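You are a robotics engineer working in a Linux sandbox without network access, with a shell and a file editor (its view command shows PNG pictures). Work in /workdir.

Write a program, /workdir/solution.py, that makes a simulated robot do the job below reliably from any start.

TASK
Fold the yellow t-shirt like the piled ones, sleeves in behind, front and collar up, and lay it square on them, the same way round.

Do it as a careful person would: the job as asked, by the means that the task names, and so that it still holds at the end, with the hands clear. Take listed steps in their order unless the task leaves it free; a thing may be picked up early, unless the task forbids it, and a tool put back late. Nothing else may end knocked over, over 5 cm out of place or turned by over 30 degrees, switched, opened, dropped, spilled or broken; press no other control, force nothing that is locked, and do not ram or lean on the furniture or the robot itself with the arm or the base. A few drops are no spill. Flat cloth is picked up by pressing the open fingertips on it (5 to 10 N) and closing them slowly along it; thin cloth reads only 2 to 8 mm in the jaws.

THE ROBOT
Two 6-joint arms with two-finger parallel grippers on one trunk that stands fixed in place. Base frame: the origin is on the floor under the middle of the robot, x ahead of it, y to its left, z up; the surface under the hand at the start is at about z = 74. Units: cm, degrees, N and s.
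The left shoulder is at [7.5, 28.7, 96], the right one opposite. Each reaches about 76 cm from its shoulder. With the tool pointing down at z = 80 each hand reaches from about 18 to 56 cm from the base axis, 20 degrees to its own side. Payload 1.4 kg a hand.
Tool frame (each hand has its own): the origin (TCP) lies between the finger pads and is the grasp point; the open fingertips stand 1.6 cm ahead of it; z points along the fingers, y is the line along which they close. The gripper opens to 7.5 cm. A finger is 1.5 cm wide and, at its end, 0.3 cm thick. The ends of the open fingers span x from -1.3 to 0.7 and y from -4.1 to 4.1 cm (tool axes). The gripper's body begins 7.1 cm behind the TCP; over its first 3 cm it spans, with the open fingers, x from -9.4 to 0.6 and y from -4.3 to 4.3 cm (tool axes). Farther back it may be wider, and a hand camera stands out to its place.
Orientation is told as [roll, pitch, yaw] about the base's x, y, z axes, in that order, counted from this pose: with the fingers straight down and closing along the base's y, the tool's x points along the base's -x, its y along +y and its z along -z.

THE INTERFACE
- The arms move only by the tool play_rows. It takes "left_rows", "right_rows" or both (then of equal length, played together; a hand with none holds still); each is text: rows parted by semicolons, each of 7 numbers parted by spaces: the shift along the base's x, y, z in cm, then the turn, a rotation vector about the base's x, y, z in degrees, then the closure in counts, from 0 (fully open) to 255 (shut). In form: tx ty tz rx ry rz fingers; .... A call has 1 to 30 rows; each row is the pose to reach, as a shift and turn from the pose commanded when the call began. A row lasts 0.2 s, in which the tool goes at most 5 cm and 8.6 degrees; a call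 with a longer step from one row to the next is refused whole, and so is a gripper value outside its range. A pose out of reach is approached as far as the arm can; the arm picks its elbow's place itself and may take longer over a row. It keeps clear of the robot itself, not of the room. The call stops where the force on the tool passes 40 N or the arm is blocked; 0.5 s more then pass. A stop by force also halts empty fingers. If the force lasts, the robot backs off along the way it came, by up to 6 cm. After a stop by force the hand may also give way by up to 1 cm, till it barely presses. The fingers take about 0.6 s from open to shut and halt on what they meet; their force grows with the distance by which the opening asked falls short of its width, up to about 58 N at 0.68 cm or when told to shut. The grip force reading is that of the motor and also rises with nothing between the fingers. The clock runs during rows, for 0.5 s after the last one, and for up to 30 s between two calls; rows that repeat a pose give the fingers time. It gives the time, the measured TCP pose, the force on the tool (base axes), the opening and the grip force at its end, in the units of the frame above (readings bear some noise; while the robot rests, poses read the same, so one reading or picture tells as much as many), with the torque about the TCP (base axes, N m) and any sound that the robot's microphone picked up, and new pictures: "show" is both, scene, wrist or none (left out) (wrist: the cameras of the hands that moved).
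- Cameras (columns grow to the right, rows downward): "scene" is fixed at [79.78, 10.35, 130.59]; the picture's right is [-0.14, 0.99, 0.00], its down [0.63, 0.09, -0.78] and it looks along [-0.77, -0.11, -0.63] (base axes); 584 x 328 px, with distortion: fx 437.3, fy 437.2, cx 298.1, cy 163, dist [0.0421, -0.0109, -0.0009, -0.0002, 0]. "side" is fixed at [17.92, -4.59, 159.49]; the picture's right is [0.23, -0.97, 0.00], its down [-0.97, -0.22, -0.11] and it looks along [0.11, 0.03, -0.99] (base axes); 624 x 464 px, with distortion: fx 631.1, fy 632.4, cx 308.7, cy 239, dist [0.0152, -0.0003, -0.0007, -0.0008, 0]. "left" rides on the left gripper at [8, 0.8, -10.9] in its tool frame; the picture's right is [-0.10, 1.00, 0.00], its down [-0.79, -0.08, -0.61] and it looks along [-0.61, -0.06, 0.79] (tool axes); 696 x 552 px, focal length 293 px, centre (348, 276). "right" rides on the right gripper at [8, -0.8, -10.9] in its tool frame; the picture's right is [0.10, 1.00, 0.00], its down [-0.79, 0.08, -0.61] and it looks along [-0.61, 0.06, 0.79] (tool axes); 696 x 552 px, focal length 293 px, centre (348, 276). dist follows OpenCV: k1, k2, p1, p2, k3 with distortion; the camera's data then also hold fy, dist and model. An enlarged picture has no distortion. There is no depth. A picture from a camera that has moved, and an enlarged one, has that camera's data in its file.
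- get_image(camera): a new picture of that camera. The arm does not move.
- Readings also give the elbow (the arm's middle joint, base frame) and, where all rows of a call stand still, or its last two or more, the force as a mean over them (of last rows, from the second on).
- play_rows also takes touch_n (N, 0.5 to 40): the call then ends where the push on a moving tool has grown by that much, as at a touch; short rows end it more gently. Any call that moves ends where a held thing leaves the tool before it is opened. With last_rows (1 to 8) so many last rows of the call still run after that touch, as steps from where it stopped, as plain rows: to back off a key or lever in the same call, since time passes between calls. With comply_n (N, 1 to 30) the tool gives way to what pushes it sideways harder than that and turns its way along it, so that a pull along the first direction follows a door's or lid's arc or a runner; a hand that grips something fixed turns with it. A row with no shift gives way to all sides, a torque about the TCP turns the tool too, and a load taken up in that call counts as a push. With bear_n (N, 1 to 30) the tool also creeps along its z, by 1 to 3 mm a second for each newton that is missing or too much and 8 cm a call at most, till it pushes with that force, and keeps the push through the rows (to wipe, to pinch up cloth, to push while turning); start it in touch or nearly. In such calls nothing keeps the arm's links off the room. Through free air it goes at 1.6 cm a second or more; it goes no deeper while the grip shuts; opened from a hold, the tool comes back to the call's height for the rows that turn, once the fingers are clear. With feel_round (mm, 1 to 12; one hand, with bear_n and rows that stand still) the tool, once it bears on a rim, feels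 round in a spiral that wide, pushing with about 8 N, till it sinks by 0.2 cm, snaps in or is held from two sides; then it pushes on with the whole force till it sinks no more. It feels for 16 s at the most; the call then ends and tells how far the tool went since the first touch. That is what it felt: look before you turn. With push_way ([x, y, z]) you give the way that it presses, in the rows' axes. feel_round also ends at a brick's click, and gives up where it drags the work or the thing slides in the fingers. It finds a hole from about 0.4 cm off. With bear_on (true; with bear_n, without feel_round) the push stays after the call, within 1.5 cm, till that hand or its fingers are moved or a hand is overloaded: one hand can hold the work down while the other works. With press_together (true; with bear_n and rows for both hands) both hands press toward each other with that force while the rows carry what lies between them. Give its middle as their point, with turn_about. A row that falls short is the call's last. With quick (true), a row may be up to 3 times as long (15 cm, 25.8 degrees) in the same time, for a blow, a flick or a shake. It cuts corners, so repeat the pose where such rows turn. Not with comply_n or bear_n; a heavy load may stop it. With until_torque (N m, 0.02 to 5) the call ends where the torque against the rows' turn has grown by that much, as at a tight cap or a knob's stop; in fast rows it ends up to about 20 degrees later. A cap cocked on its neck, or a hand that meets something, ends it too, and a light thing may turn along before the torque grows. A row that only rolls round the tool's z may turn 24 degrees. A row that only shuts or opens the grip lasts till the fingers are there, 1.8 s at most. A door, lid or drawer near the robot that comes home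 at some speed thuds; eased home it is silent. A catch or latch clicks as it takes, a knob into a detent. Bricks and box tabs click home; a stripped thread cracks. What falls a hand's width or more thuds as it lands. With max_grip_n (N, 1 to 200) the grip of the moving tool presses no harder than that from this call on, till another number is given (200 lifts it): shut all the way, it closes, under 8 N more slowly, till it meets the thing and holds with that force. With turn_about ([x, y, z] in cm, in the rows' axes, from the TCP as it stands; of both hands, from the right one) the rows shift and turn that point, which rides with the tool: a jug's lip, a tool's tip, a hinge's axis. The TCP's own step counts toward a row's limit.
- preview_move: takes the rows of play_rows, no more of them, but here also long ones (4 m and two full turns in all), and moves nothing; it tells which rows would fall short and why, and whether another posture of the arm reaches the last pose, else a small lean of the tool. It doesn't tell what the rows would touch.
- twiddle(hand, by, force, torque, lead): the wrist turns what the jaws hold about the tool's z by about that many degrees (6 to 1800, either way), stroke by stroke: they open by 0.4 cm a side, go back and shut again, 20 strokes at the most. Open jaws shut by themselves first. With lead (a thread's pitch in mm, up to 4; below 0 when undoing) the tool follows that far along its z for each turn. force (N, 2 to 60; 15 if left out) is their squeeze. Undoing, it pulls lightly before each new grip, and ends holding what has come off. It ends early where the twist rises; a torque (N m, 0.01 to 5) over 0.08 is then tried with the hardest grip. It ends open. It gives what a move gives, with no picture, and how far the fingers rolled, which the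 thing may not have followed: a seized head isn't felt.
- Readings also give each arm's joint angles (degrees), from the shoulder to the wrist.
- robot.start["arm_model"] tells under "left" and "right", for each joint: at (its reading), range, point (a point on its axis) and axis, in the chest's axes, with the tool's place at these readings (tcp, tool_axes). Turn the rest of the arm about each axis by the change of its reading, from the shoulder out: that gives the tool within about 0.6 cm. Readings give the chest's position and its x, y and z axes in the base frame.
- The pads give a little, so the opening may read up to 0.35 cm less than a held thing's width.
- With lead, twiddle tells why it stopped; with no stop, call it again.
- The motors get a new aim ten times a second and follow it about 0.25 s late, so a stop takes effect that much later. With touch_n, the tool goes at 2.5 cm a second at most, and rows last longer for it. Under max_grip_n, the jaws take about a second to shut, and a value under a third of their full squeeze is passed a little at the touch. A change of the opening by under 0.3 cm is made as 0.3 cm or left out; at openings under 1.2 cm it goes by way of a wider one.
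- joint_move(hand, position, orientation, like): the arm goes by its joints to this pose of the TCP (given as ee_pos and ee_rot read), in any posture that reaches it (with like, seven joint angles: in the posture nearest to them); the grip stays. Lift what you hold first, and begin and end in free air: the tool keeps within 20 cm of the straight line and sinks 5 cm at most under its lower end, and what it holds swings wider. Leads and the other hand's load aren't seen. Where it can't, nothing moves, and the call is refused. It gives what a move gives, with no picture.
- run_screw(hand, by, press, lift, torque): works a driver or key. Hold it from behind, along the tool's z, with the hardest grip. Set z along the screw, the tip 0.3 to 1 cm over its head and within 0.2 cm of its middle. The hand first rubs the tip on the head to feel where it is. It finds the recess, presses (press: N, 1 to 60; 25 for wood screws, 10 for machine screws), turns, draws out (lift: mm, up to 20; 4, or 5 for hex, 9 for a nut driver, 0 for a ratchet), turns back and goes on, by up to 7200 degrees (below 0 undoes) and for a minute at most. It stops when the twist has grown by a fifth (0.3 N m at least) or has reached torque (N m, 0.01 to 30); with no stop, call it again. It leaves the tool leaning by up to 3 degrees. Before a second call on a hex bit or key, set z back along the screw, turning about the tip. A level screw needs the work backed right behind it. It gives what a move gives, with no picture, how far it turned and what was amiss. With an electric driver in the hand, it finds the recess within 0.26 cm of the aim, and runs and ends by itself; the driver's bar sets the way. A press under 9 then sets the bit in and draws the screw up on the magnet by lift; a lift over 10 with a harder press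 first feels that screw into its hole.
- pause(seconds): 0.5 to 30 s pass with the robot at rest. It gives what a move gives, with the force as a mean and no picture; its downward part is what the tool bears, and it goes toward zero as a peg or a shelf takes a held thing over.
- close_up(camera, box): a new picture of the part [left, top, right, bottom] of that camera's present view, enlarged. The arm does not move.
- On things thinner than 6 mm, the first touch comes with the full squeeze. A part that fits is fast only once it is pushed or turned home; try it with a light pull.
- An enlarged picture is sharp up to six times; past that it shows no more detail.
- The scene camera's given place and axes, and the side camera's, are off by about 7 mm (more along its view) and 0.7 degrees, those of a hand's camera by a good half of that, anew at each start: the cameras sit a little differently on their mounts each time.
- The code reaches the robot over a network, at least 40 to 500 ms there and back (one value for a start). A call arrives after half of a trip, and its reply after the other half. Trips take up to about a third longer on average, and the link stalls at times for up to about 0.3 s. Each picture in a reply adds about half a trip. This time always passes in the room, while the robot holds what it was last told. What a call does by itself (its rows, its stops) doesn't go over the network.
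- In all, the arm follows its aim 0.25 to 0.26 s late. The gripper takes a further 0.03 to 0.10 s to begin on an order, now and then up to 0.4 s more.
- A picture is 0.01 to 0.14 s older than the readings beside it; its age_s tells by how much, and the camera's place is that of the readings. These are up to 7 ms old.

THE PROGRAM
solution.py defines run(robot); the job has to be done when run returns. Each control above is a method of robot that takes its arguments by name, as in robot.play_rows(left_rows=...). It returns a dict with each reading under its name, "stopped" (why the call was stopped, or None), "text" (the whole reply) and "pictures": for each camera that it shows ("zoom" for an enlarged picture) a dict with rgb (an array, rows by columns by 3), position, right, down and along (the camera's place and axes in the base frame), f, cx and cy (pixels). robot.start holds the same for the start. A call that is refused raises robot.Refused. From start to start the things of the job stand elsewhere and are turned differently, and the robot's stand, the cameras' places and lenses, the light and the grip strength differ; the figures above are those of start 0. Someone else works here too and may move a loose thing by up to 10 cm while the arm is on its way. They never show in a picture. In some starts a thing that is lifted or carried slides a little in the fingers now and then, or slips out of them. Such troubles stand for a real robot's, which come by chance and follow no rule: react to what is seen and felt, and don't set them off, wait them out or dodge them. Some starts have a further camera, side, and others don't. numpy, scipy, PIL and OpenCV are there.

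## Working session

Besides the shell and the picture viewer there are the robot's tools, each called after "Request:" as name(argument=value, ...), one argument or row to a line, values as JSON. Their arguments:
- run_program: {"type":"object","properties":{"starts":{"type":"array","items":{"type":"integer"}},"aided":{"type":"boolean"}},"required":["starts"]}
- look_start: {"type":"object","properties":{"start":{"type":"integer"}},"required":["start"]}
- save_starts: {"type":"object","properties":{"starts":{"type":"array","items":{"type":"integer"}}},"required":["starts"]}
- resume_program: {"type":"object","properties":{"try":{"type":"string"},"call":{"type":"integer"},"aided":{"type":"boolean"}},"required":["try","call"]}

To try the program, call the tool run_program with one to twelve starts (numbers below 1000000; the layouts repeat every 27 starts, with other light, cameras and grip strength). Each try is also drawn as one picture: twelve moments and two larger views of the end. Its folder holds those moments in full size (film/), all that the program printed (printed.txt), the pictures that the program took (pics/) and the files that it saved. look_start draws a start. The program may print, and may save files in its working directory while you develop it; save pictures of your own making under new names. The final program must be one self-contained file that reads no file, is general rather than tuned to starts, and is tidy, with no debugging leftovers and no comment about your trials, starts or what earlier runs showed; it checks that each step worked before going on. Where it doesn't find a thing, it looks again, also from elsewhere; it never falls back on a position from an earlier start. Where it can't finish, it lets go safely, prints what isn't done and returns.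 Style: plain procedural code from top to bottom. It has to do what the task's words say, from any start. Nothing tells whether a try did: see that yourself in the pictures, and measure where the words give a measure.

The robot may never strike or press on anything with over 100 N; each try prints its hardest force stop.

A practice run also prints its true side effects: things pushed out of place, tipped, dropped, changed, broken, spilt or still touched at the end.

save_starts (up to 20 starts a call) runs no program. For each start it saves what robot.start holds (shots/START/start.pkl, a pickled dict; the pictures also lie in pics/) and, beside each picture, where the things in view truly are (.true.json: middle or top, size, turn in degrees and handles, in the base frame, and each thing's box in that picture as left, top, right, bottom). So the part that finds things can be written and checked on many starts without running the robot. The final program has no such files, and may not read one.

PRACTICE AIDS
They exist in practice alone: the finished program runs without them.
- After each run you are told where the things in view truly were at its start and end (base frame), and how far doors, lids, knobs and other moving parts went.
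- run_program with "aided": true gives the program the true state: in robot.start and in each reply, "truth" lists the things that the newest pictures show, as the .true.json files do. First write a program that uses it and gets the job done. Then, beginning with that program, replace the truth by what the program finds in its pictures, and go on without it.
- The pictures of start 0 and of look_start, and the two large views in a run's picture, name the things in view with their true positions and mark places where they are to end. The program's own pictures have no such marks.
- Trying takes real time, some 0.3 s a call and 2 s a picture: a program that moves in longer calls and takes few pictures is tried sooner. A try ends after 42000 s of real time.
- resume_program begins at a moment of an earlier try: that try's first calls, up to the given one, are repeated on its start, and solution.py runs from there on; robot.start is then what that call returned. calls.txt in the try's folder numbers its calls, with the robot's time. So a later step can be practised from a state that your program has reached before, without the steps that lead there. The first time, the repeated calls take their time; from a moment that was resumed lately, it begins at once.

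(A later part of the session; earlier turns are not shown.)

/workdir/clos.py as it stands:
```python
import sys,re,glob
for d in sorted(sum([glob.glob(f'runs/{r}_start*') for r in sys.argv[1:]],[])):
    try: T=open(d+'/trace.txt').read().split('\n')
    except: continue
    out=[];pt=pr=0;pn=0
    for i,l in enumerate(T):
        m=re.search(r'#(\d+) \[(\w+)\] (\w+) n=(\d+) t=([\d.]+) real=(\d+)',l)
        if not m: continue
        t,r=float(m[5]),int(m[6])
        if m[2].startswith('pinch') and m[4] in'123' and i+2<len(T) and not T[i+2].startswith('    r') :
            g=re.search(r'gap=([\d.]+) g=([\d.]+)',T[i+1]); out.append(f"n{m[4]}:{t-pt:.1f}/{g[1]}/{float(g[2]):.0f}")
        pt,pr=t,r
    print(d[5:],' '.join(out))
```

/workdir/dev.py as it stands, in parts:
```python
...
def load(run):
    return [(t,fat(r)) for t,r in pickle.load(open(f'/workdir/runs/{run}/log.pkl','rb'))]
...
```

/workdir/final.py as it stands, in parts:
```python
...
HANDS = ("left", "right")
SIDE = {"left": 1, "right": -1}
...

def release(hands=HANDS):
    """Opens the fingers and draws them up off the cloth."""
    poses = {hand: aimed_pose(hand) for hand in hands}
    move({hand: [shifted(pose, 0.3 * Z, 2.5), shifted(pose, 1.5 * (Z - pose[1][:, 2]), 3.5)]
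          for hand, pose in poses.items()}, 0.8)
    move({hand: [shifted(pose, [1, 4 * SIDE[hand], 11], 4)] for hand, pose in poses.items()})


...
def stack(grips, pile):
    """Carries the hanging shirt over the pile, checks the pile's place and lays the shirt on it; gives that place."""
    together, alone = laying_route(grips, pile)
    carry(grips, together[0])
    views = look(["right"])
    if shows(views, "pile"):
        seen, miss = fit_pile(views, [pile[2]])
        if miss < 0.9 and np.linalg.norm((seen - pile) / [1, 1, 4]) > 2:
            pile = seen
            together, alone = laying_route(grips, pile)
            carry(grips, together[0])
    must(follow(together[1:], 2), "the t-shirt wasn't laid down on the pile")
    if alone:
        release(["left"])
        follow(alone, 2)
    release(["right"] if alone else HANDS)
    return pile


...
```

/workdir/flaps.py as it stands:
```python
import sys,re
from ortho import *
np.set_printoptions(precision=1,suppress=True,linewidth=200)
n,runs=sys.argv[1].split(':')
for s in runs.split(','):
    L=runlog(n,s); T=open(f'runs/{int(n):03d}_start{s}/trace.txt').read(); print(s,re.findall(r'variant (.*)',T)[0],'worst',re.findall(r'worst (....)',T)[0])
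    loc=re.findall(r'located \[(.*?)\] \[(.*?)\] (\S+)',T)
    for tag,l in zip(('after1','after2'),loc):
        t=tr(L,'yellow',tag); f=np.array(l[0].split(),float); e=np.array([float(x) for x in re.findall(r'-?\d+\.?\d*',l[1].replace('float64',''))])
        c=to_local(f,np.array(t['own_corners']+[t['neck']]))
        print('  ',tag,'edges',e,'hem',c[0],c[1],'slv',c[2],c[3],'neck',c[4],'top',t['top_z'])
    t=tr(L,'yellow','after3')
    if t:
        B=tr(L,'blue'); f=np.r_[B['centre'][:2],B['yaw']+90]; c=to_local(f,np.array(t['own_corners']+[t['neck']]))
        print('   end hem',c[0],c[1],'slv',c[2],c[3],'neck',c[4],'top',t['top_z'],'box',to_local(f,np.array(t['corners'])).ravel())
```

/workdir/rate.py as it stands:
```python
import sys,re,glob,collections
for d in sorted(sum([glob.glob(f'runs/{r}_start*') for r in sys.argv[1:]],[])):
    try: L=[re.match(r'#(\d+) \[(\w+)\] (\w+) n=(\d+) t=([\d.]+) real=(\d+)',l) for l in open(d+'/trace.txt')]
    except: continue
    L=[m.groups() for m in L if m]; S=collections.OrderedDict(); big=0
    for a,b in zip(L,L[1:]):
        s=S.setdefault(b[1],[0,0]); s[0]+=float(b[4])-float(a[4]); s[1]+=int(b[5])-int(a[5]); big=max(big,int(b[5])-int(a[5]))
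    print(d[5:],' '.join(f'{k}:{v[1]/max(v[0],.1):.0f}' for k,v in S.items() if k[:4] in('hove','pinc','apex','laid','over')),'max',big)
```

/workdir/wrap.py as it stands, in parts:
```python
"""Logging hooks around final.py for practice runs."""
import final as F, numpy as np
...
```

```bash
cd /workdir && for n in 3 8 15; do echo == $n; grep -E "^lay|pilefit|^frame|located" /tmp/fk/trace$n.txt; done; python3 -c "
import pickle
L=pickle.load(open('layouts.pkl','rb'))
print(type(L)); 
for k,v in (L.items() if isinstance(L,dict) else enumerate(L)): print(k,v)
"
```

```text
== 3
lay l [ 43.32 -29.36  97.33] [-47.   0. -83.] r [ 49.25 -35.72  99.43] [-51.  16.  -2.]
lay l [ 38.59 -33.82  91.45] [-47.   4. -81.] r [ 44.52 -40.18  93.55] [-49.  12.   7.]
lay l [ 36.05 -36.21  88.3 ] [-47.   8. -81.] r [ 41.99 -42.56  90.4 ] [-49.  13.  13.]
lay l [ 33.15 -38.94  84.7 ] [-47.  14. -82.] r [ 39.09 -45.29  86.8 ] [-48.  16.  19.]
lay l [ 31.28 -40.39  82.45] [-57.  19. -76.] r [ 37.21 -46.75  84.55] [-48.  21.  22.]
lay r [ 33.73 -50.27  80.2 ] [-64.  21.  31.]
pilefit [ 38.04 -43.04  28.07] 0.08
frame [24.7   2.25 -1.03]
== 8
located [20.73 -5.6  -6.  ] [-7.7, 30.0] 0.23 other 7.0
frame [18.45 -0.9   2.91]
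located [21.99  6.06 -5.86] [-7.79, 7.89] 0.34 other 5.7
located [18.74 -6.94  2.9 ] [-7.66, 30.0] 0.22 other 7.1
pilefit [ 38.24 -43.87  33.77] 0.11
pilefit [ 38.21 -43.89  33.88] 0.1
located [18.27  3.01  3.1 ] [-7.78, 7.91] 0.35 other 4.2
lay l [ 42.08 -29.77  97.33] [-42.   0. -85.] r [ 48.63 -35.49  99.43] [-35.  12.  -8.]
lay l [ 37.83 -34.69  91.45] [-41.   4. -79.] r [ 44.38 -40.41  93.55] [-35.   9.   3.]
lay l [ 35.57 -37.3   88.3 ] [-44.   7. -83.] r [ 42.12 -43.02  90.4 ] [-35.  11.   8.]
lay l [ 32.91 -40.19  84.7 ] [-48.  13. -83.] r [ 39.46 -45.9   86.8 ] [-35.  14.  14.]
lay r [ 37.84 -47.92  84.55] [-36.  19.  16.]
lay r [ 34.67 -51.52  80.2 ] [-52.  20.  24.]
pilefit [ 38.01 -42.99  27.95] 0.1
pilefit [ 38.26 -43.93  33.72] 0.06
pilefit [ 38.03 -43.01  28.02] 0.11
== 15
frame [21.95 -5.7  12.74]
frame [20.95 -5.95  0.09]
located [ 23.28 -11.58  12.78] [-7.67, 30.0] 0.22 other 7.0
located [ 20.98 -12.     0.19] [-7.71, 30.0] 0.26 other 7.1
located [20.81 -0.71 13.31] [-7.77, 7.83] 0.48 other 5.7
located [20.93  1.06  0.39] [-7.83, 7.91] 0.33 other 5.7
pilefit [ 40.1  -42.6  -27.98] 0.13
pilefit [ 42.11 -49.29  22.13] 0.11
pilefit [ 42.11 -49.32  21.88] 0.09
pilefit [ 40.11 -42.6  -27.87] 0.09
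lay l [ 40.09 -32.85  94.85] [ -24.    0. -108.] r [ 45.94 -35.35 100.57] [-21.   2. -12.]
lay l [ 38.61 -36.23  91.45] [ -29.    4. -100.] r [ 44.46 -38.73  97.18] [-22.   5.  -5.]
lay l [ 37.19 -39.19  88.3 ] [-41.   6. -95.] r [ 43.04 -41.68  94.03] [-22.   8.  -0.]
lay r [ 41.53 -45.7   90.43] [-22.  13.   3.]
lay r [ 40.55 -47.99  88.18] [-23.  19.   4.]
lay r [ 37.05 -56.06  80.2 ] [-75.  23.  26.]
pilefit [ 42.14 -49.33  22.  ] 0.1
lay l [ 51.28 -30.42  94.85] [ -73.   -0. -112.] r [ 53.16 -36.5  100.57] [-77.  16.  -3.]
lay l [ 47.75 -31.55  91.45] [ -73.    4. -112.] r [ 49.62 -37.63  97.18] [-76.  11.   5.]
lay l [ 44.44 -32.6   88.3 ] [ -73.    9. -100.] r [ 46.32 -38.68  94.03] [-74.   9.  13.]
lay l [ 40.63 -33.78  84.7 ] [-73.  15. -85.] r [ 42.51 -39.86  90.43] [-73.  14.  15.]
lay l [ 38.24 -34.52  82.45] [-73.  22. -76.] r [ 40.12 -40.6   88.18] [-73.  20.  15.]
lay l [ 35.8  -35.17  80.2 ] [-113.   23.  -66.] r [ 31.59 -43.13  80.2 ] [-118.   20.   57.]
<class 'list'>
0 (array([20.1       ,  4.55      ,  1.96526057]), array([ 37. , -39.2,  24. ]))
1 (array([19.4       ,  3.9       , -3.09153101]), array([ 33.4, -41.2,  25. ]))
2 (array([21.       ,  0.65     ,  2.7174003]), array([ 30.3, -39.5,  26. ]))
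3 (array([18.45      , -0.9       ,  2.90924994]), array([ 38., -43.,  28.]))
4 (array([25.7       ,  8.1       ,  8.36861255]), array([ 42.8, -34.1,  11. ]))
5 (array([20.7       , 16.05      , -6.38156053]), array([ 38.4, -31.8,   4. ]))
6 (array([17.7      ,  3.45     , -2.7174003]), array([ 39.5, -39.1,   1. ]))
7 (array([25.5      , -0.65     ,  2.7174003]), array([ 40. , -42.8,   9. ]))
8 (array([21.4       ,  0.4       , -6.00900596]), array([ 38.2, -43.9,  34. ]))
9 (array([19.6       ,  7.15      ,  1.96847451]), array([ 40.6, -34.9,   5. ]))
10 (array([32.8       ,  0.15      ,  0.46885843]), array([ 36.1, -40.7,   0. ]))
11 (array([20.9       , -3.95      ,  6.10219367]), array([ 32.7, -44.8,  -6. ]))
12 (array([24.7       ,  2.25      , -1.03140016]), array([ 43.2, -41.2,  30. ]))
13 (array([20.6       ,  4.95      ,  0.28131908]), array([ 25.2, -32.8,   6. ]))
14 (array([21.05      , -1.45      , 14.40002131]), array([ 36.4, -40. , -27. ]))
15 (array([20.95      , -5.95      ,  0.09362047]), array([ 42.1, -49.3,  22. ]))
16 (array([19.6       ,  9.2       ,  2.62383012]), array([ 27.8, -30.3,  21. ]))
17 (array([23.25      ,  7.        , -5.44033203]), array([ 34.4, -38.4,  -2. ]))
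18 (array([22.7       ,  4.65      ,  3.37195772]), array([ 32.9, -37.8,  18. ]))
19 (array([21.1       ,  5.8       , 11.87901634]), array([ 32.9, -33.1,  38. ]))
20 (array([21.9       , 11.85      ,  6.75357404]), array([ 33.5, -26.7, -31. ]))
21 (array([21.95      , -5.7       , 12.74202866]), array([ 40.1, -42.6, -28. ]))
22 (array([27.75      ,  2.25      ,  7.89170243]), array([ 36.9, -35.7,  15. ]))
23 (array([23.45      ,  6.7       ,  4.40588798]), array([ 40.2, -34.3,  10. ]))
24 (array([22.4       ,  1.4       ,  8.36861255]), array([ 35.1, -40.5,  15. ]))
25 (array([22.3       ,  2.35      , -1.78112785]), array([ 44.1, -41.9,  -5. ]))
26 (array([20.2       , -3.75      ,  2.15577907]), array([ 38.7, -46.8,  10. ]))
```

```bash
cd /workdir && python3 - <<'E'
s=open('final.py').read()
s=s.replace('def release(hands=HANDS):','def release(hands=HANDS, aside=4):').replace('[1, 4 * SIDE[hand], 11], 4)]','[1, aside * SIDE[hand], 11], 4)]').replace('release(["left"])','release(["left"], 14)')
open('final.py','w').write(s)
s=open('fk.sh').read()
print(s)
E
rm -rf /tmp/fk /tmp/fk2; time ./fk.sh 3 8 15 26; ls /tmp/claim | grep '^i_'
```

```text
#!/bin/bash
# dry run on two cores
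sed 's#/tmp/fk#/tmp/fk2#' fake.py > fake2.py
A=(); B=(); i=0; for n in "$@"; do if ((i++%2)); then B+=($n); else A+=($n); fi; done
python3 fake.py ${A[@]} > /tmp/a.txt 2>&1 & python3 fake2.py ${B[@]} > /tmp/b.txt 2>&1; wait
cp /tmp/fk2/trace?*.txt /tmp/fk/ 2>/dev/null; rm -f /tmp/fk2/trace?*.txt; cat /tmp/a.txt /tmp/b.txt | cut -c1-220

3 The folded t-shirt measures 31.7 by 20.0 cm; its edges are up to 35.8 cm off the pile's.
Not done: the t-shirt doesn't lie square on the pile.
3 room 2 time 126 {}
15 The folded t-shirt measures 27.0 by 18.0 cm; its edges are up to 39.6 cm off the pile's.
Not done: the t-shirt doesn't lie square on the pile.
15 room 2 time 128 {}
8 The folded t-shirt measures 30.6 by 24.0 cm; its edges are up to 34.0 cm off the pile's.
Not done: the t-shirt doesn't lie square on the pile.
8 room 2 time 119 {}
26 The folded t-shirt measures 29.0 by 15.8 cm; its edges are up to 43.5 cm off the pile's.
Not done: the t-shirt doesn't lie square on the pile.
26 room 2 time 122 {}
real	0m14.746s
user	0m27.418s
sys	0m0.334s
```

Request:
run_program(
  starts=[15,21,25,26,14,11,7,8,3,12,6,10],
  aided=true,
)

```text
start 15: the program ran to its end; ended at 175 s after 89 calls; force stops 0; side effects: none; picture: runs/014_start15/film.png
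truly, at the start (base frame, cm): yellow t-shirt middle [41.5, -5.9, 74.2], its own corners (two of the hem, then the upper outer ends) [[20.9, 9.1, 74.2], [21.0, -21.0, 74.2], [51.6, -28.9, 74.3], [51.5, 17.1, 74.3]], the middle of its top edge [59.5, -5.8, 74.2], 100% lying open; folded blue t-shirt middle [42.1, -49.3, 77.0], turned -68.0 degrees; folded red t-shirt middle [42.3, -48.3, 75.0], turned -71.0 degrees; washing basket middle [51.8, 34.8, 77.5], turned -90.0 degrees
truly, at the end (base frame, cm): yellow t-shirt middle [40.5, -48.9, 79.2], its own corners (two of the hem, then the upper outer ends) [[42.2, -37.7, 76.3], [47.7, -50.9, 78.7], [44.6, -46.7, 79.2], [46.9, -42.7, 78.2]], the middle of its top edge [50.0, -45.4, 78.3], 33% lying open; folded blue t-shirt middle [42.1, -49.3, 77.0], turned -68.0 degrees; folded red t-shirt middle [42.3, -48.3, 75.0], turned -71.0 degrees; washing basket middle [51.8, 34.8, 77.5], turned -90.0 degrees
9 The folded t-shirt measures 20.7 by 22.9 cm; its edges are up to 4.2 cm off the pile's.
Not done: the t-shirt doesn't lie square on the pile.

start 21: the program ran to its end; ended at 177 s after 95 calls; force stops 0; side effects: none; picture: runs/014_start21/film.png
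truly, at the start (base frame, cm): yellow t-shirt middle [42.0, -1.2, 74.2], its own corners (two of the hem, then the upper outer ends) [[18.6, 9.0, 74.2], [25.3, -20.4, 74.2], [56.9, -21.4, 74.3], [46.7, 23.5, 74.3]], the middle of its top edge [59.5, 2.8, 74.2], 100% lying open; folded blue t-shirt middle [40.1, -42.6, 77.0], turned -118.0 degrees; folded red t-shirt middle [40.3, -42.3, 75.0], turned -121.0 degrees; washing basket middle [51.8, 39.8, 77.5], turned -90.0 degrees
truly, at the end (base frame, cm): yellow t-shirt middle [39.8, -40.3, 79.3], its own corners (two of the hem, then the upper outer ends) [[48.9, -34.6, 75.1], [42.6, -48.8, 78.9], [42.3, -40.2, 79.3], [46.9, -43.7, 78.2]], the middle of its top edge [48.9, -44.3, 78.2], 28% lying open; folded blue t-shirt middle [40.1, -42.6, 77.0], turned -119.0 degrees; folded red t-shirt middle [40.3, -42.3, 75.0], turned -121.0 degrees; washing basket middle [51.8, 39.8, 77.5], turned -90.0 degrees
7 The folded t-shirt measures 19.4 by 21.7 cm; its edges are up to 3.5 cm off the pile's.
Not done: the t-shirt doesn't lie square on the pile.

start 25: the program ran to its end; ended at 164 s after 94 calls; force stops 0; side effects: none; picture: runs/014_start25/film.png
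truly, at the start (base frame, cm): yellow t-shirt middle [42.8, 1.7, 74.2], its own corners (two of the hem, then the upper outer ends) [[22.8, 17.4, 74.2], [21.8, -12.7, 74.2], [52.1, -21.6, 74.3], [53.6, 24.4, 74.3]], the middle of its top edge [60.8, 1.1, 74.2], 100% lying open; folded blue t-shirt middle [44.1, -41.9, 77.0], turned -95.0 degrees; folded red t-shirt middle [44.6, -41.4, 75.0], turned -98.0 degrees
truly, at the end (base frame, cm): yellow t-shirt middle [43.5, -39.8, 79.5], its own corners (two of the hem, then the upper outer ends) [[50.1, -36.8, 78.5], [49.2, -45.4, 78.5], [48.0, -40.6, 80.7], [52.5, -38.8, 79.3]], the middle of its top edge [51.9, -40.5, 78.5], 27% lying open; folded blue t-shirt middle [44.1, -41.9, 77.0], turned -95.0 degrees; folded red t-shirt middle [44.6, -41.4, 75.0], turned -98.0 degrees
8 The folded t-shirt measures 19.4 by 20.5 cm; its edges are up to 3.7 cm off the pile's.
Not done: the t-shirt doesn't lie square on the pile.

start 26: the program ran to its end; ended at 169 s after 94 calls; force stops 0; side effects: none; picture: runs/014_start26/film.png
truly, at the start (base frame, cm): yellow t-shirt middle [40.7, -3.0, 74.2], its own corners (two of the hem, then the upper outer ends) [[19.6, 11.3, 74.2], [20.8, -18.8, 74.2], [51.6, -25.6, 74.3], [49.9, 20.4, 74.3]], the middle of its top edge [58.7, -2.3, 74.2], 100% lying open; washing basket middle [46.8, 39.8, 77.5], turned -90.0 degrees; folded blue t-shirt middle [38.7, -46.8, 77.0], turned -80.0 degrees; folded red t-shirt middle [39.1, -45.9, 75.0], turned -82.0 degrees
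truly, at the end (base frame, cm): yellow t-shirt middle [38.5, -47.0, 78.7], its own corners (two of the hem, then the upper outer ends) [[44.2, -43.9, 78.8], [45.7, -52.5, 78.9], [44.7, -57.2, 74.1], [45.8, -43.5, 78.2]], the middle of its top edge [48.9, -44.2, 77.3], 38% lying open; folded blue t-shirt middle [38.7, -46.8, 77.0], turned -80.0 degrees; folded red t-shirt middle [39.1, -45.9, 75.0], turned -82.0 degrees; washing basket middle [46.8, 39.8, 77.5], turned -90.0 degrees
5 The folded t-shirt measures 19.5 by 24.5 cm; its edges are up to 4.6 cm off the pile's.
Not done: the t-shirt doesn't lie square on the pile.

start 14: the program ran to its end; ended at 160 s after 88 calls; force stops 0; side effects: none; picture: runs/014_start14/film.png
truly, at the start (base frame, cm): yellow t-shirt middle [40.9, 3.6, 74.2], its own corners (two of the hem, then the upper outer ends) [[17.3, 13.1, 74.2], [24.8, -16.0, 74.2], [56.4, -16.1, 74.3], [44.9, 28.4, 74.3]], the middle of its top edge [58.3, 8.1, 74.2], 100% lying open; folded blue t-shirt middle [36.4, -40.0, 77.0], turned -117.0 degrees; folded red t-shirt middle [36.7, -39.8, 75.0], turned -120.0 degrees; washing basket middle [46.8, 44.8, 77.5], turned -90.0 degrees
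truly, at the end (base frame, cm): yellow t-shirt middle [36.0, -38.9, 79.7], its own corners (two of the hem, then the upper outer ends) [[47.3, -34.6, 78.1], [40.7, -42.9, 78.8], [40.2, -38.7, 78.6], [37.1, -45.9, 79.7]], the middle of its top edge [45.1, -42.8, 78.2], 27% lying open; folded blue t-shirt middle [36.4, -40.0, 77.0], turned -117.0 degrees; folded red t-shirt middle [36.7, -39.8, 75.0], turned -120.0 degrees
1 The folded t-shirt measures 18.5 by 19.7 cm; its edges are up to 2.3 cm off the pile's.

start 11: the program ran to its end; ended at 173 s after 91 calls; force stops 0; side effects: none; picture: runs/014_start11/film.png
truly, at the start (base frame, cm): yellow t-shirt middle [41.3, -1.8, 74.2], its own corners (two of the hem, then the upper outer ends) [[19.3, 11.0, 74.2], [22.5, -18.9, 74.2], [53.7, -23.6, 74.3], [48.9, 22.2, 74.3]], the middle of its top edge [59.2, 0.2, 74.2], 100% lying open; folded blue t-shirt middle [32.7, -44.8, 77.0], turned -96.0 degrees; folded red t-shirt middle [33.2, -44.4, 75.0], turned -98.0 degrees; washing basket middle [51.8, 39.8, 77.5], turned -90.0 degrees
truly, at the end (base frame, cm): yellow t-shirt middle [32.5, -44.6, 79.3], its own corners (two of the hem, then the upper outer ends) [[40.2, -42.8, 78.5], [35.8, -52.3, 78.2], [34.7, -48.4, 79.7], [38.8, -46.7, 78.5]], the middle of its top edge [42.7, -44.5, 78.2], 32% lying open; folded blue t-shirt middle [32.6, -44.7, 77.0], turned -96.0 degrees; folded red t-shirt middle [33.2, -44.3, 75.0], turned -98.0 degrees; washing basket middle [51.8, 39.8, 77.5], turned -90.0 degrees
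4 The folded t-shirt measures 19.5 by 21.0 cm; its edges are up to 2.3 cm off the pile's.

start 7: the program ran to its end; ended at 160 s after 93 calls; force stops 0; side effects: none; picture: runs/014_start7/film.png
truly, at the start (base frame, cm): yellow t-shirt middle [46.0, 0.3, 74.2], its own corners (two of the hem, then the upper outer ends) [[24.8, 14.4, 74.2], [26.2, -15.7, 74.2], [57.1, -22.2, 74.3], [55.0, 23.8, 74.3]], the middle of its top edge [64.0, 1.2, 74.2], 100% lying open; folded blue t-shirt middle [40.0, -42.8, 77.0], turned -81.0 degrees; folded red t-shirt middle [40.5, -41.8, 75.0], turned -83.0 degrees
truly, at the end (base frame, cm): yellow t-shirt middle [38.5, -41.9, 79.4], its own corners (two of the hem, then the upper outer ends) [[45.4, -35.6, 78.5], [44.0, -48.0, 79.0], [45.5, -43.9, 79.2], [42.8, -38.3, 79.7]], the middle of its top edge [48.4, -38.0, 78.2], 30% lying open; folded blue t-shirt middle [40.0, -42.8, 77.0], turned -81.0 degrees; folded red t-shirt middle [40.5, -41.8, 75.0], turned -83.0 degrees
11 The folded t-shirt measures 20.3 by 20.1 cm; its edges are up to 1.9 cm off the pile's.

start 8: the program ran to its end; ended at 180 s after 93 calls; force stops 0; side effects: none; picture: runs/014_start8/film.png
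truly, at the start (base frame, cm): yellow t-shirt middle [41.8, -1.7, 74.2], its own corners (two of the hem, then the upper outer ends) [[23.0, 15.4, 74.2], [19.8, -14.6, 74.2], [49.4, -25.7, 74.3], [54.2, 20.1, 74.3]], the middle of its top edge [59.7, -3.6, 74.2], 100% lying open; folded blue t-shirt middle [38.2, -43.9, 77.0], turned -56.0 degrees; folded red t-shirt middle [38.2, -43.5, 75.0], turned -59.0 degrees; washing basket middle [51.8, 39.8, 77.5], turned -90.0 degrees
truly, at the end (base frame, cm): yellow t-shirt middle [38.5, -44.4, 79.2], its own corners (two of the hem, then the upper outer ends) [[42.1, -34.5, 78.3], [48.2, -48.7, 79.2], [43.5, -48.2, 79.9], [40.5, -38.6, 78.7]], the middle of its top edge [48.0, -41.4, 78.2], 34% lying open; folded blue t-shirt middle [38.2, -43.9, 77.0], turned -56.0 degrees; folded red t-shirt middle [38.2, -43.5, 75.0], turned -59.0 degrees; washing basket middle [51.8, 39.8, 77.5], turned -90.0 degrees
3 The folded t-shirt measures 21.4 by 21.5 cm; its edges are up to 2.7 cm off the pile's.
Not done: the t-shirt doesn't lie square on the pile.

start 3: the program ran to its end; ended at 180 s after 89 calls; force stops 0; side effects: none; picture: runs/014_start3/film.png
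truly, at the start (base frame, cm): yellow t-shirt middle [38.9, 0.1, 74.2], its own corners (two of the hem, then the upper outer ends) [[17.7, 14.1, 74.2], [19.2, -15.9, 74.2], [50.1, -22.3, 74.3], [47.8, 23.6, 74.3]], the middle of its top edge [56.9, 1.0, 74.2], 100% lying open; folded blue t-shirt middle [38.0, -43.0, 77.0], turned -62.0 degrees; folded red t-shirt middle [38.1, -42.2, 75.0], turned -65.0 degrees
truly, at the end (base frame, cm): yellow t-shirt middle [38.6, -43.1, 79.3], its own corners (two of the hem, then the upper outer ends) [[42.5, -38.2, 78.3], [44.8, -45.5, 78.9], [43.2, -39.4, 78.2], [45.8, -43.3, 79.2]], the middle of its top edge [47.8, -38.8, 75.9], 31% lying open; folded blue t-shirt middle [38.0, -43.0, 77.0], turned -62.0 degrees; folded red t-shirt middle [38.1, -42.2, 75.0], turned -65.0 degrees; washing basket middle [51.8, 39.8, 77.5], turned -90.0 degrees
6 The folded t-shirt measures 19.9 by 19.5 cm; its edges are up to 2.5 cm off the pile's.
Not done: the t-shirt doesn't lie square on the pile.

start 12: the program ran to its end; ended at 179 s after 93 calls; force stops 0; side effects: none; picture: runs/014_start12/film.png
truly, at the start (base frame, cm): yellow t-shirt middle [45.2, 1.9, 74.2], its own corners (two of the hem, then the upper outer ends) [[24.9, 17.3, 74.2], [24.5, -12.8, 74.2], [54.9, -21.3, 74.3], [55.6, 24.7, 74.3]], the middle of its top edge [63.2, 1.6, 74.2], 100% lying open; folded blue t-shirt middle [43.2, -41.2, 77.0], turned -60.0 degrees; folded red t-shirt middle [43.2, -40.6, 75.0], turned -62.0 degrees
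truly, at the end (base frame, cm): yellow t-shirt middle [42.9, -41.8, 79.3], its own corners (two of the hem, then the upper outer ends) [[47.9, -34.3, 78.7], [51.0, -42.3, 78.6], [49.5, -40.1, 79.0], [48.9, -43.2, 80.4]], the middle of its top edge [52.4, -38.3, 78.2], 31% lying open; folded blue t-shirt middle [43.2, -41.2, 77.0], turned -60.0 degrees; folded red t-shirt middle [43.2, -40.6, 75.0], turned -62.0 degrees
10 The folded t-shirt measures 21.0 by 20.5 cm; its edges are up to 2.9 cm off the pile's.
Not done: the t-shirt doesn't lie square on the pile.

start 6: the program ran to its end; ended at 191 s after 86 calls; force stops 0; side effects: none; picture: runs/014_start6/film.png
truly, at the start (base frame, cm): yellow t-shirt middle [38.2, 2.5, 74.2], its own corners (two of the hem, then the upper outer ends) [[18.4, 18.5, 74.2], [17.0, -11.6, 74.2], [47.1, -21.0, 74.3], [49.4, 25.0, 74.3]], the middle of its top edge [56.2, 1.6, 74.2], 100% lying open; folded blue t-shirt middle [39.5, -39.1, 77.0], turned -89.0 degrees; folded red t-shirt middle [40.2, -38.6, 75.0], turned -92.0 degrees; washing basket middle [51.8, 44.8, 77.5], turned -90.0 degrees
truly, at the end (base frame, cm): yellow t-shirt middle [39.2, -39.5, 79.3], its own corners (two of the hem, then the upper outer ends) [[47.7, -36.9, 79.1], [46.7, -44.5, 79.4], [43.8, -41.8, 79.6], [43.7, -43.3, 80.8]], the middle of its top edge [48.6, -38.7, 78.2], 29% lying open; folded blue t-shirt middle [39.5, -39.1, 77.0], turned -89.0 degrees; folded red t-shirt middle [40.2, -38.6, 75.0], turned -92.0 degrees
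0 The folded t-shirt measures 19.7 by 18.7 cm; its edges are up to 1.2 cm off the pile's.

start 10: the program ran to its end; ended at 72 s after 59 calls; force stops 0; side effects: none; picture: runs/014_start10/film.png
truly, at the start (base frame, cm): yellow t-shirt middle [53.3, 0.3, 74.2], its own corners (two of the hem, then the upper outer ends) [[32.7, 15.2, 74.2], [32.9, -14.9, 74.2], [63.5, -22.6, 74.3], [63.2, 23.4, 74.3]], the middle of its top edge [71.3, 0.4, 74.2], 100% lying open; folded blue t-shirt middle [36.1, -40.7, 77.0], turned -90.0 degrees; folded red t-shirt middle [36.6, -40.2, 75.0], turned -93.0 degrees
truly, at the end (base frame, cm): yellow t-shirt middle [53.3, 0.3, 74.2], its own corners (two of the hem, then the upper outer ends) [[32.7, 15.2, 74.2], [32.9, -14.9, 74.2], [63.5, -22.6, 74.3], [63.2, 23.4, 74.3]], the middle of its top edge [71.3, 0.4, 74.2], 100% lying open; folded blue t-shirt middle [36.1, -40.7, 77.0], turned -90.0 degrees; folded red t-shirt middle [36.6, -40.2, 75.0], turned -93.0 degrees; washing basket middle [56.8, 44.8, 77.5], turned -90.0 degrees
2 Not done: the yellow t-shirt wasn't found lying flat, so it is not folded.
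```

```bash
cd /workdir && python3 ortho.py 014:15,21,25,26,14,11,7,8,3,12,6 after3 6 && python3 rate.py 014; python3 clos.py 014
```

```text
014_start10  max 28
014_start11 hover1:4 pinch1:40 hover2:3 pinch2:32 hover3:3 pinch3:42 max 215
014_start12 hover1:4 pinch1:39 hover2:3 pinch2:33 hover3:2 pinch3:42 max 171
014_start14 hover1:4 pinch1:41 hover2:3 pinch2:32 hover3:2 pinch3:41 max 120
014_start15 hover1:3 pinch1:37 hover2:3 pinch2:33 hover3:2 pinch3:34 max 114
014_start21 hover1:4 pinch1:38 hover2:3 pinch2:32 hover3:2 pinch3:41 max 142
014_start25 hover1:4 pinch1:39 hover2:3 pinch2:34 hover3:2 pinch3:38 max 151
014_start26 hover1:4 pinch1:43 hover2:3 pinch2:32 hover3:2 pinch3:39 max 137
014_start3 hover1:4 pinch1:42 hover2:3 pinch2:29 hover3:2 pinch3:37 max 162
014_start6 hover1:4 pinch1:38 hover2:3 pinch2:30 hover3:2 pinch3:38 max 159
014_start7 hover1:4 pinch1:39 hover2:3 pinch2:30 hover3:2 pinch3:36 max 117
014_start8 hover1:4 pinch1:36 hover2:3 pinch2:31 hover3:2 pinch3:40 max 146
014_start10 
014_start11 n1:2.7/0.3/37 n1:2.7/0.33/37 n1:2.6/0.33/37 n1:2.6/0.33/38 n1:3.2/0.72/42 n1:3.8/0.57/35
014_start12 n1:2.6/0.34/38 n1:2.2/0.31/60 n1:2.6/0.36/37 n1:2.7/0.36/37 n1:3.3/0.75/41 n1:3.5/0.65/41
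014_start14 
014_start15 
014_start21 
014_start25 n1:1.8/0.29/54 n1:2.5/0.31/34 n1:2.3/0.36/34 n1:2.3/0.34/34 n1:2.8/0.62/41 n1:3.0/0.62/40
014_start26 
014_start3 n1:2.8/0.32/36 n1:3.0/0.34/37 n1:3.0/0.36/37 n1:2.2/0.31/59 n1:3.4/0.65/43 n1:3.5/0.66/44
014_start6 n1:2.9/0.34/34 n1:2.7/0.31/33 n1:2.2/0.34/54 n1:2.7/0.34/34 n1:3.5/0.62/40 n1:3.4/0.6/50
014_start7 
014_start8 
```

View /workdir/v.png

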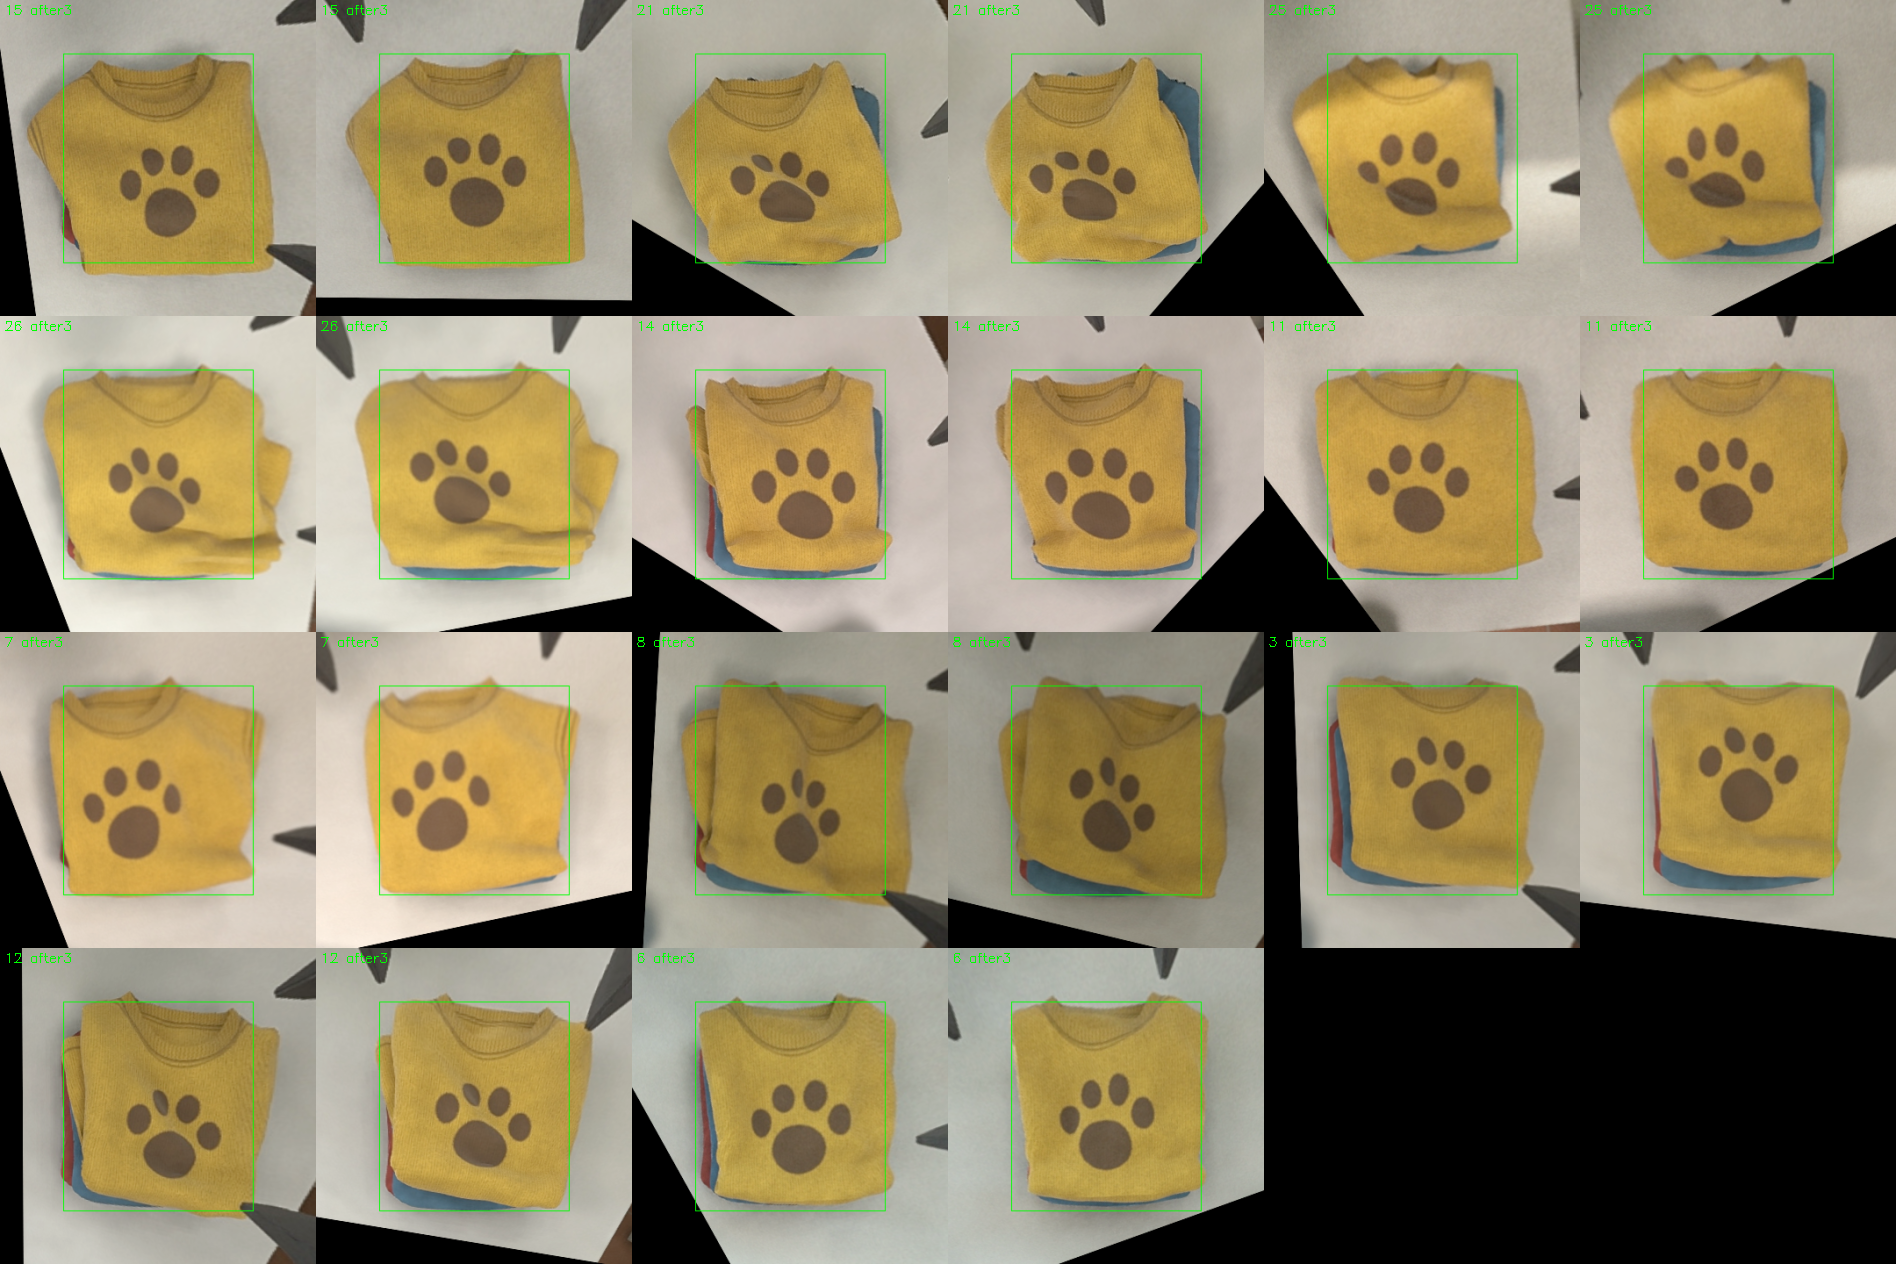

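```bash
cd /workdir && sed -i "s/print(s,re.findall(r'variant (.\*)',T)\[0\],'worst',re.findall(r'worst (....)',T)\[0\])/print(s)/" flaps.py && python3 flaps.py 014:15,21,25,26,14,11,7,8,3,12,6; python3 ortho.py 014:15,21,25,26,14,11,7,8,3,12,6 after2 11; cat sheet.py
```

```text
15
   after1 edges [-6.4 30. ] hem [ 0.4 15.1] [0.6 0.9] slv [31.2  7.4] [31.1 23. ] neck [38.5 -0.1] top 75.9
   after2 edges [-8.4  9.5] hem [1.2 4.6] [ 1.6 -4.1] slv [31.9  3.2] [31.9 -4.1] neck [39.2  1.5] top 75.9
   end hem [ 4.3 10.7] [ 4.7 -3.5] slv [3.3 1.5] [6.9 4.3] neck [8.9 0.7] top 82.2 box [-10.    7.8  -9.9  -9.7   9.   -7.6   5.6  11.5]
21
   after1 edges [-30.  30.] hem [1.6 9.7] [ 0.8 -8.1] slv [29.6  1.4] [32.3 16.5] neck [38.7 -6.6] top 76.0
   after2 edges [-6.8 30. ] hem [ 2.4 10.8] [1.5 3.2] slv [30.1 13.2] [33.5  6.4] neck [39.4 11. ] top 76.8
   end hem [ 3.7 11.3] [ 5.  -4.2] slv [0.7 3.1] [6.4 2.3] neck [8.3 2.8] top 82.6 box [-7.  -9.  10.  -2.   4.  13.  -9.6  6.6]
25
   after1 edges [-6.9 30. ] hem [-1. 14.] [0.  0.7] slv [31.1  5.6] [29.6 22.8] neck [37.1  0.1] top 76.2
   after2 edges [-6.9 30. ] hem [1.4 7.7] [0.6 3.7] slv [31.2  9.4] [32.7  3. ] neck [38.   6.6] top 76.4
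   end hem [5.4 5.6] [ 5.4 -3. ] slv [3.8 1.6] [8.2 3.9] neck [7.9 2.1] top 82.5 box [-10.5   6.5  -7.4  -7.7   8.2  -6.2   6.2  12.3]
26
   after1 edges [-6.9 30. ] hem [ 0.3 15. ] [1.3 0.7] slv [31.9  6. ] [31.  23.3] neck [38.5  0.3] top 76.1
   after2 edges [-8.8 10.6] hem [2.4 3.3] [ 2.  -5.3] slv [32.4 -0.9] [33.5 -1.6] neck [39.1  3.5] top 77.1
   end hem [6. 2.] [ 5.8 -6.8] slv [  4.1 -11.3] [7.7 2. ] neck [10.5  0.8] top 82.1 box [ -8.2   8.1  -8.2  -9.6   3.6 -14.9   9.4  10.3]
14
   after1 edges [-7.6 30. ] hem [ 0.5 15. ] [ 0.5 -1.8] slv [29.9  7.5] [30.7 22.8] neck [38.4  0.4] top 75.8
   after2 edges [-7.9  7.8] hem [0.2 2.4] [ 0.3 -2.6] slv [30.6  5.2] [30.6 -5.6] neck [37.9  0.8] top 76.7
   end hem [ 6.9 10. ] [ 4.9 -0.8] slv [2.8 2.7] [ 2.9 -4.9] neck [8.9 1.4] top 83.0 box [-7.9 -7.6  9.  -7.   6.  10.8 -8.1  6.1]
11
   after1 edges [-6. 30.] hem [-0.1 14.9] [0.5 1.5] slv [30.9  6.9] [30.6 23. ] neck [37.9  0.9] top 76.3
   after2 edges [-7.8 10.5] hem [0.8 3.7] [-0.4 -4.7] slv [29.3  2.2] [31.6 -1.9] neck [37.2  3.1] top 76.5
   end hem [7.4 2.7] [ 4.  -7.3] slv [ 2.6 -3.4] [ 6.5 -1.3] neck [10.1  1.4] top 81.6 box [-7.6 -9.7  8.8 -8.7  8.9 10.5 -8.   8.4]
7
   after1 edges [-6.7 30. ] hem [-0.9 14.6] [0.3 0.9] slv [31.4  6.3] [29.8 23.2] neck [37.2  0.2] top 76.3
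   after2 edges [-6.5 30. ] hem [-0.1 12.5] [1.4 3.8] slv [31.8  5.2] [28.3  9.5] neck [38.   9.6] top 76.5
   end hem [6.5 6.3] [ 3.1 -5.8] slv [ 5.4 -2.1] [3.6 3.9] neck [9.4 3.6] top 82.0 box [-10.    8.3  -8.1  -8.3   6.5  -9.8   8.6  10. ]
8
   after1 edges [-6.4 30. ] hem [ 0.6 15.4] [1.7 2.1] slv [32.   7.3] [31.2 23.4] neck [38.6  1. ] top 76.0
   after2 edges [-8.2 10.8] hem [0.7 4.2] [ 0.5 -3.6] slv [30.5  0.8] [31.  -1.5] neck [37.9  3.5] top 76.2
   end hem [8.6 5.6] [ 5.7 -9.5] slv [ 2.1 -6.5] [5.  3.1] neck [ 9.6 -3.5] top 82.7 box [ -5.7   8.8  -9.7  -9.6   6.3 -10.9  11.3   5.9]
3
   after1 edges [-6.4 30. ] hem [ 0.2 15.5] [0.6 1.1] slv [30.9  7.8] [31.1 23.1] neck [38.1 -0. ] top 76.0
   after2 edges [-7.1  9.1] hem [2.1 2.4] [ 1.8 -0.6] slv [32.3  5.6] [32.5 -3.1] neck [39.1  1.7] top 76.7
   end hem [6.2 2.1] [ 4.9 -5.3] slv [6.3 0.6] [ 6.7 -3.9] neck [10.7 -1. ] top 82.1 box [ -6.3   8.   -8.8  -7.6   9.4 -10.2  11.6   7.5]
12
   after1 edges [-6.7 30. ] hem [-0.1 14.8] [1.5 1.5] slv [32.1  6. ] [30.7 23.2] neck [38.1  0.2] top 76.0
   after2 edges [-7.4  8.8] hem [0.3 1.3] [ 1.  -1.1] slv [31.9  4.3] [31.6 -2.6] neck [37.5  2.9] top 77.0
   end hem [7.5 3.5] [ 6.3 -4.8] slv [ 6.  -2.2] [ 4.  -4.5] neck [ 9.6 -2.1] top 82.2 box [ -7.1   7.2  -9.9  -6.9   6.6 -11.2   9.6   7.5]
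6
   after1 edges [-7.5 30. ] hem [ 0.5 15.8] [ 0.4 -1.2] slv [30.7  7.1] [31.5 23. ] neck [38.4 -0.1] top 75.9
   after2 edges [-7.7 10. ] hem [0.6 4.1] [ 0.2 -3.3] slv [30.6  4.7] [31.4 -3.4] neck [38.1  1.4] top 76.6
   end hem [8.2 2.1] [ 7.2 -5.6] slv [ 4.3 -2.8] [ 4.2 -4.3] neck [9.4 0.2] top 81.8 box [-8.2  7.8 -8.4 -8.3  7.8 -9.8  8.9  8.9]
import sys,pickle,cv2,numpy as np
def sheet(ims,cols,w,out='v.png'):
    o=[]
    for im,lab in ims:
        im=cv2.resize(im,(w,int(w*im.shape[0]/im.shape[1])),interpolation=cv2.INTER_AREA if w<im.shape[1] else cv2.INTER_CUBIC)
        cv2.putText(im,lab,(4,14),0,.45,(0,255,0),1); o.append(im)
    rows=[]
    for i in range(0,len(o),cols):
        r=o[i:i+cols]; H=max(x.shape[0] for x in r)
        r=np.hstack([np.pad(x,((0,H-x.shape[0]),(0,0),(0,0))) for x in r]); rows.append(np.pad(r,((0,0),(0,cols*w-r.shape[1]),(0,0))))
    cv2.imwrite(out,np.vstack(rows))
if __name__=='__main__':
    from dev import load
    cols,w=int(sys.argv[1]),int(sys.argv[2]); n,runs=sys.argv[3].split(':'); tags=sys.argv[4].split(','); cams=sys.argv[5].split(',')
    crop=[float(x) for x in sys.argv[6].split(',')] if len(sys.argv)>6 else None
    ims=[]
    for run in runs.split(','):
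        for t,r in load(f'{int(n):03d}_start{run}/'):
            if t in tags or tags==['all']:
                for c in cams:
                    if c in r.get('pictures',{}):
                        im=r['pictures'][c]['rgb'][:,:,::-1].copy()
                        if crop:
                            H,W=im.shape[:2]; im=im[int(crop[1]*H):int(crop[3]*H),int(crop[0]*W):int(crop[2]*W)].copy()
                        im=(255*(im/255.)**.8).astype(np.uint8)
                        ims.append((im,f'{run} {t} {c}'))
    sheet(ims,cols,w,sys.argv[7] if len(sys.argv)>7 else 'v.png')
```

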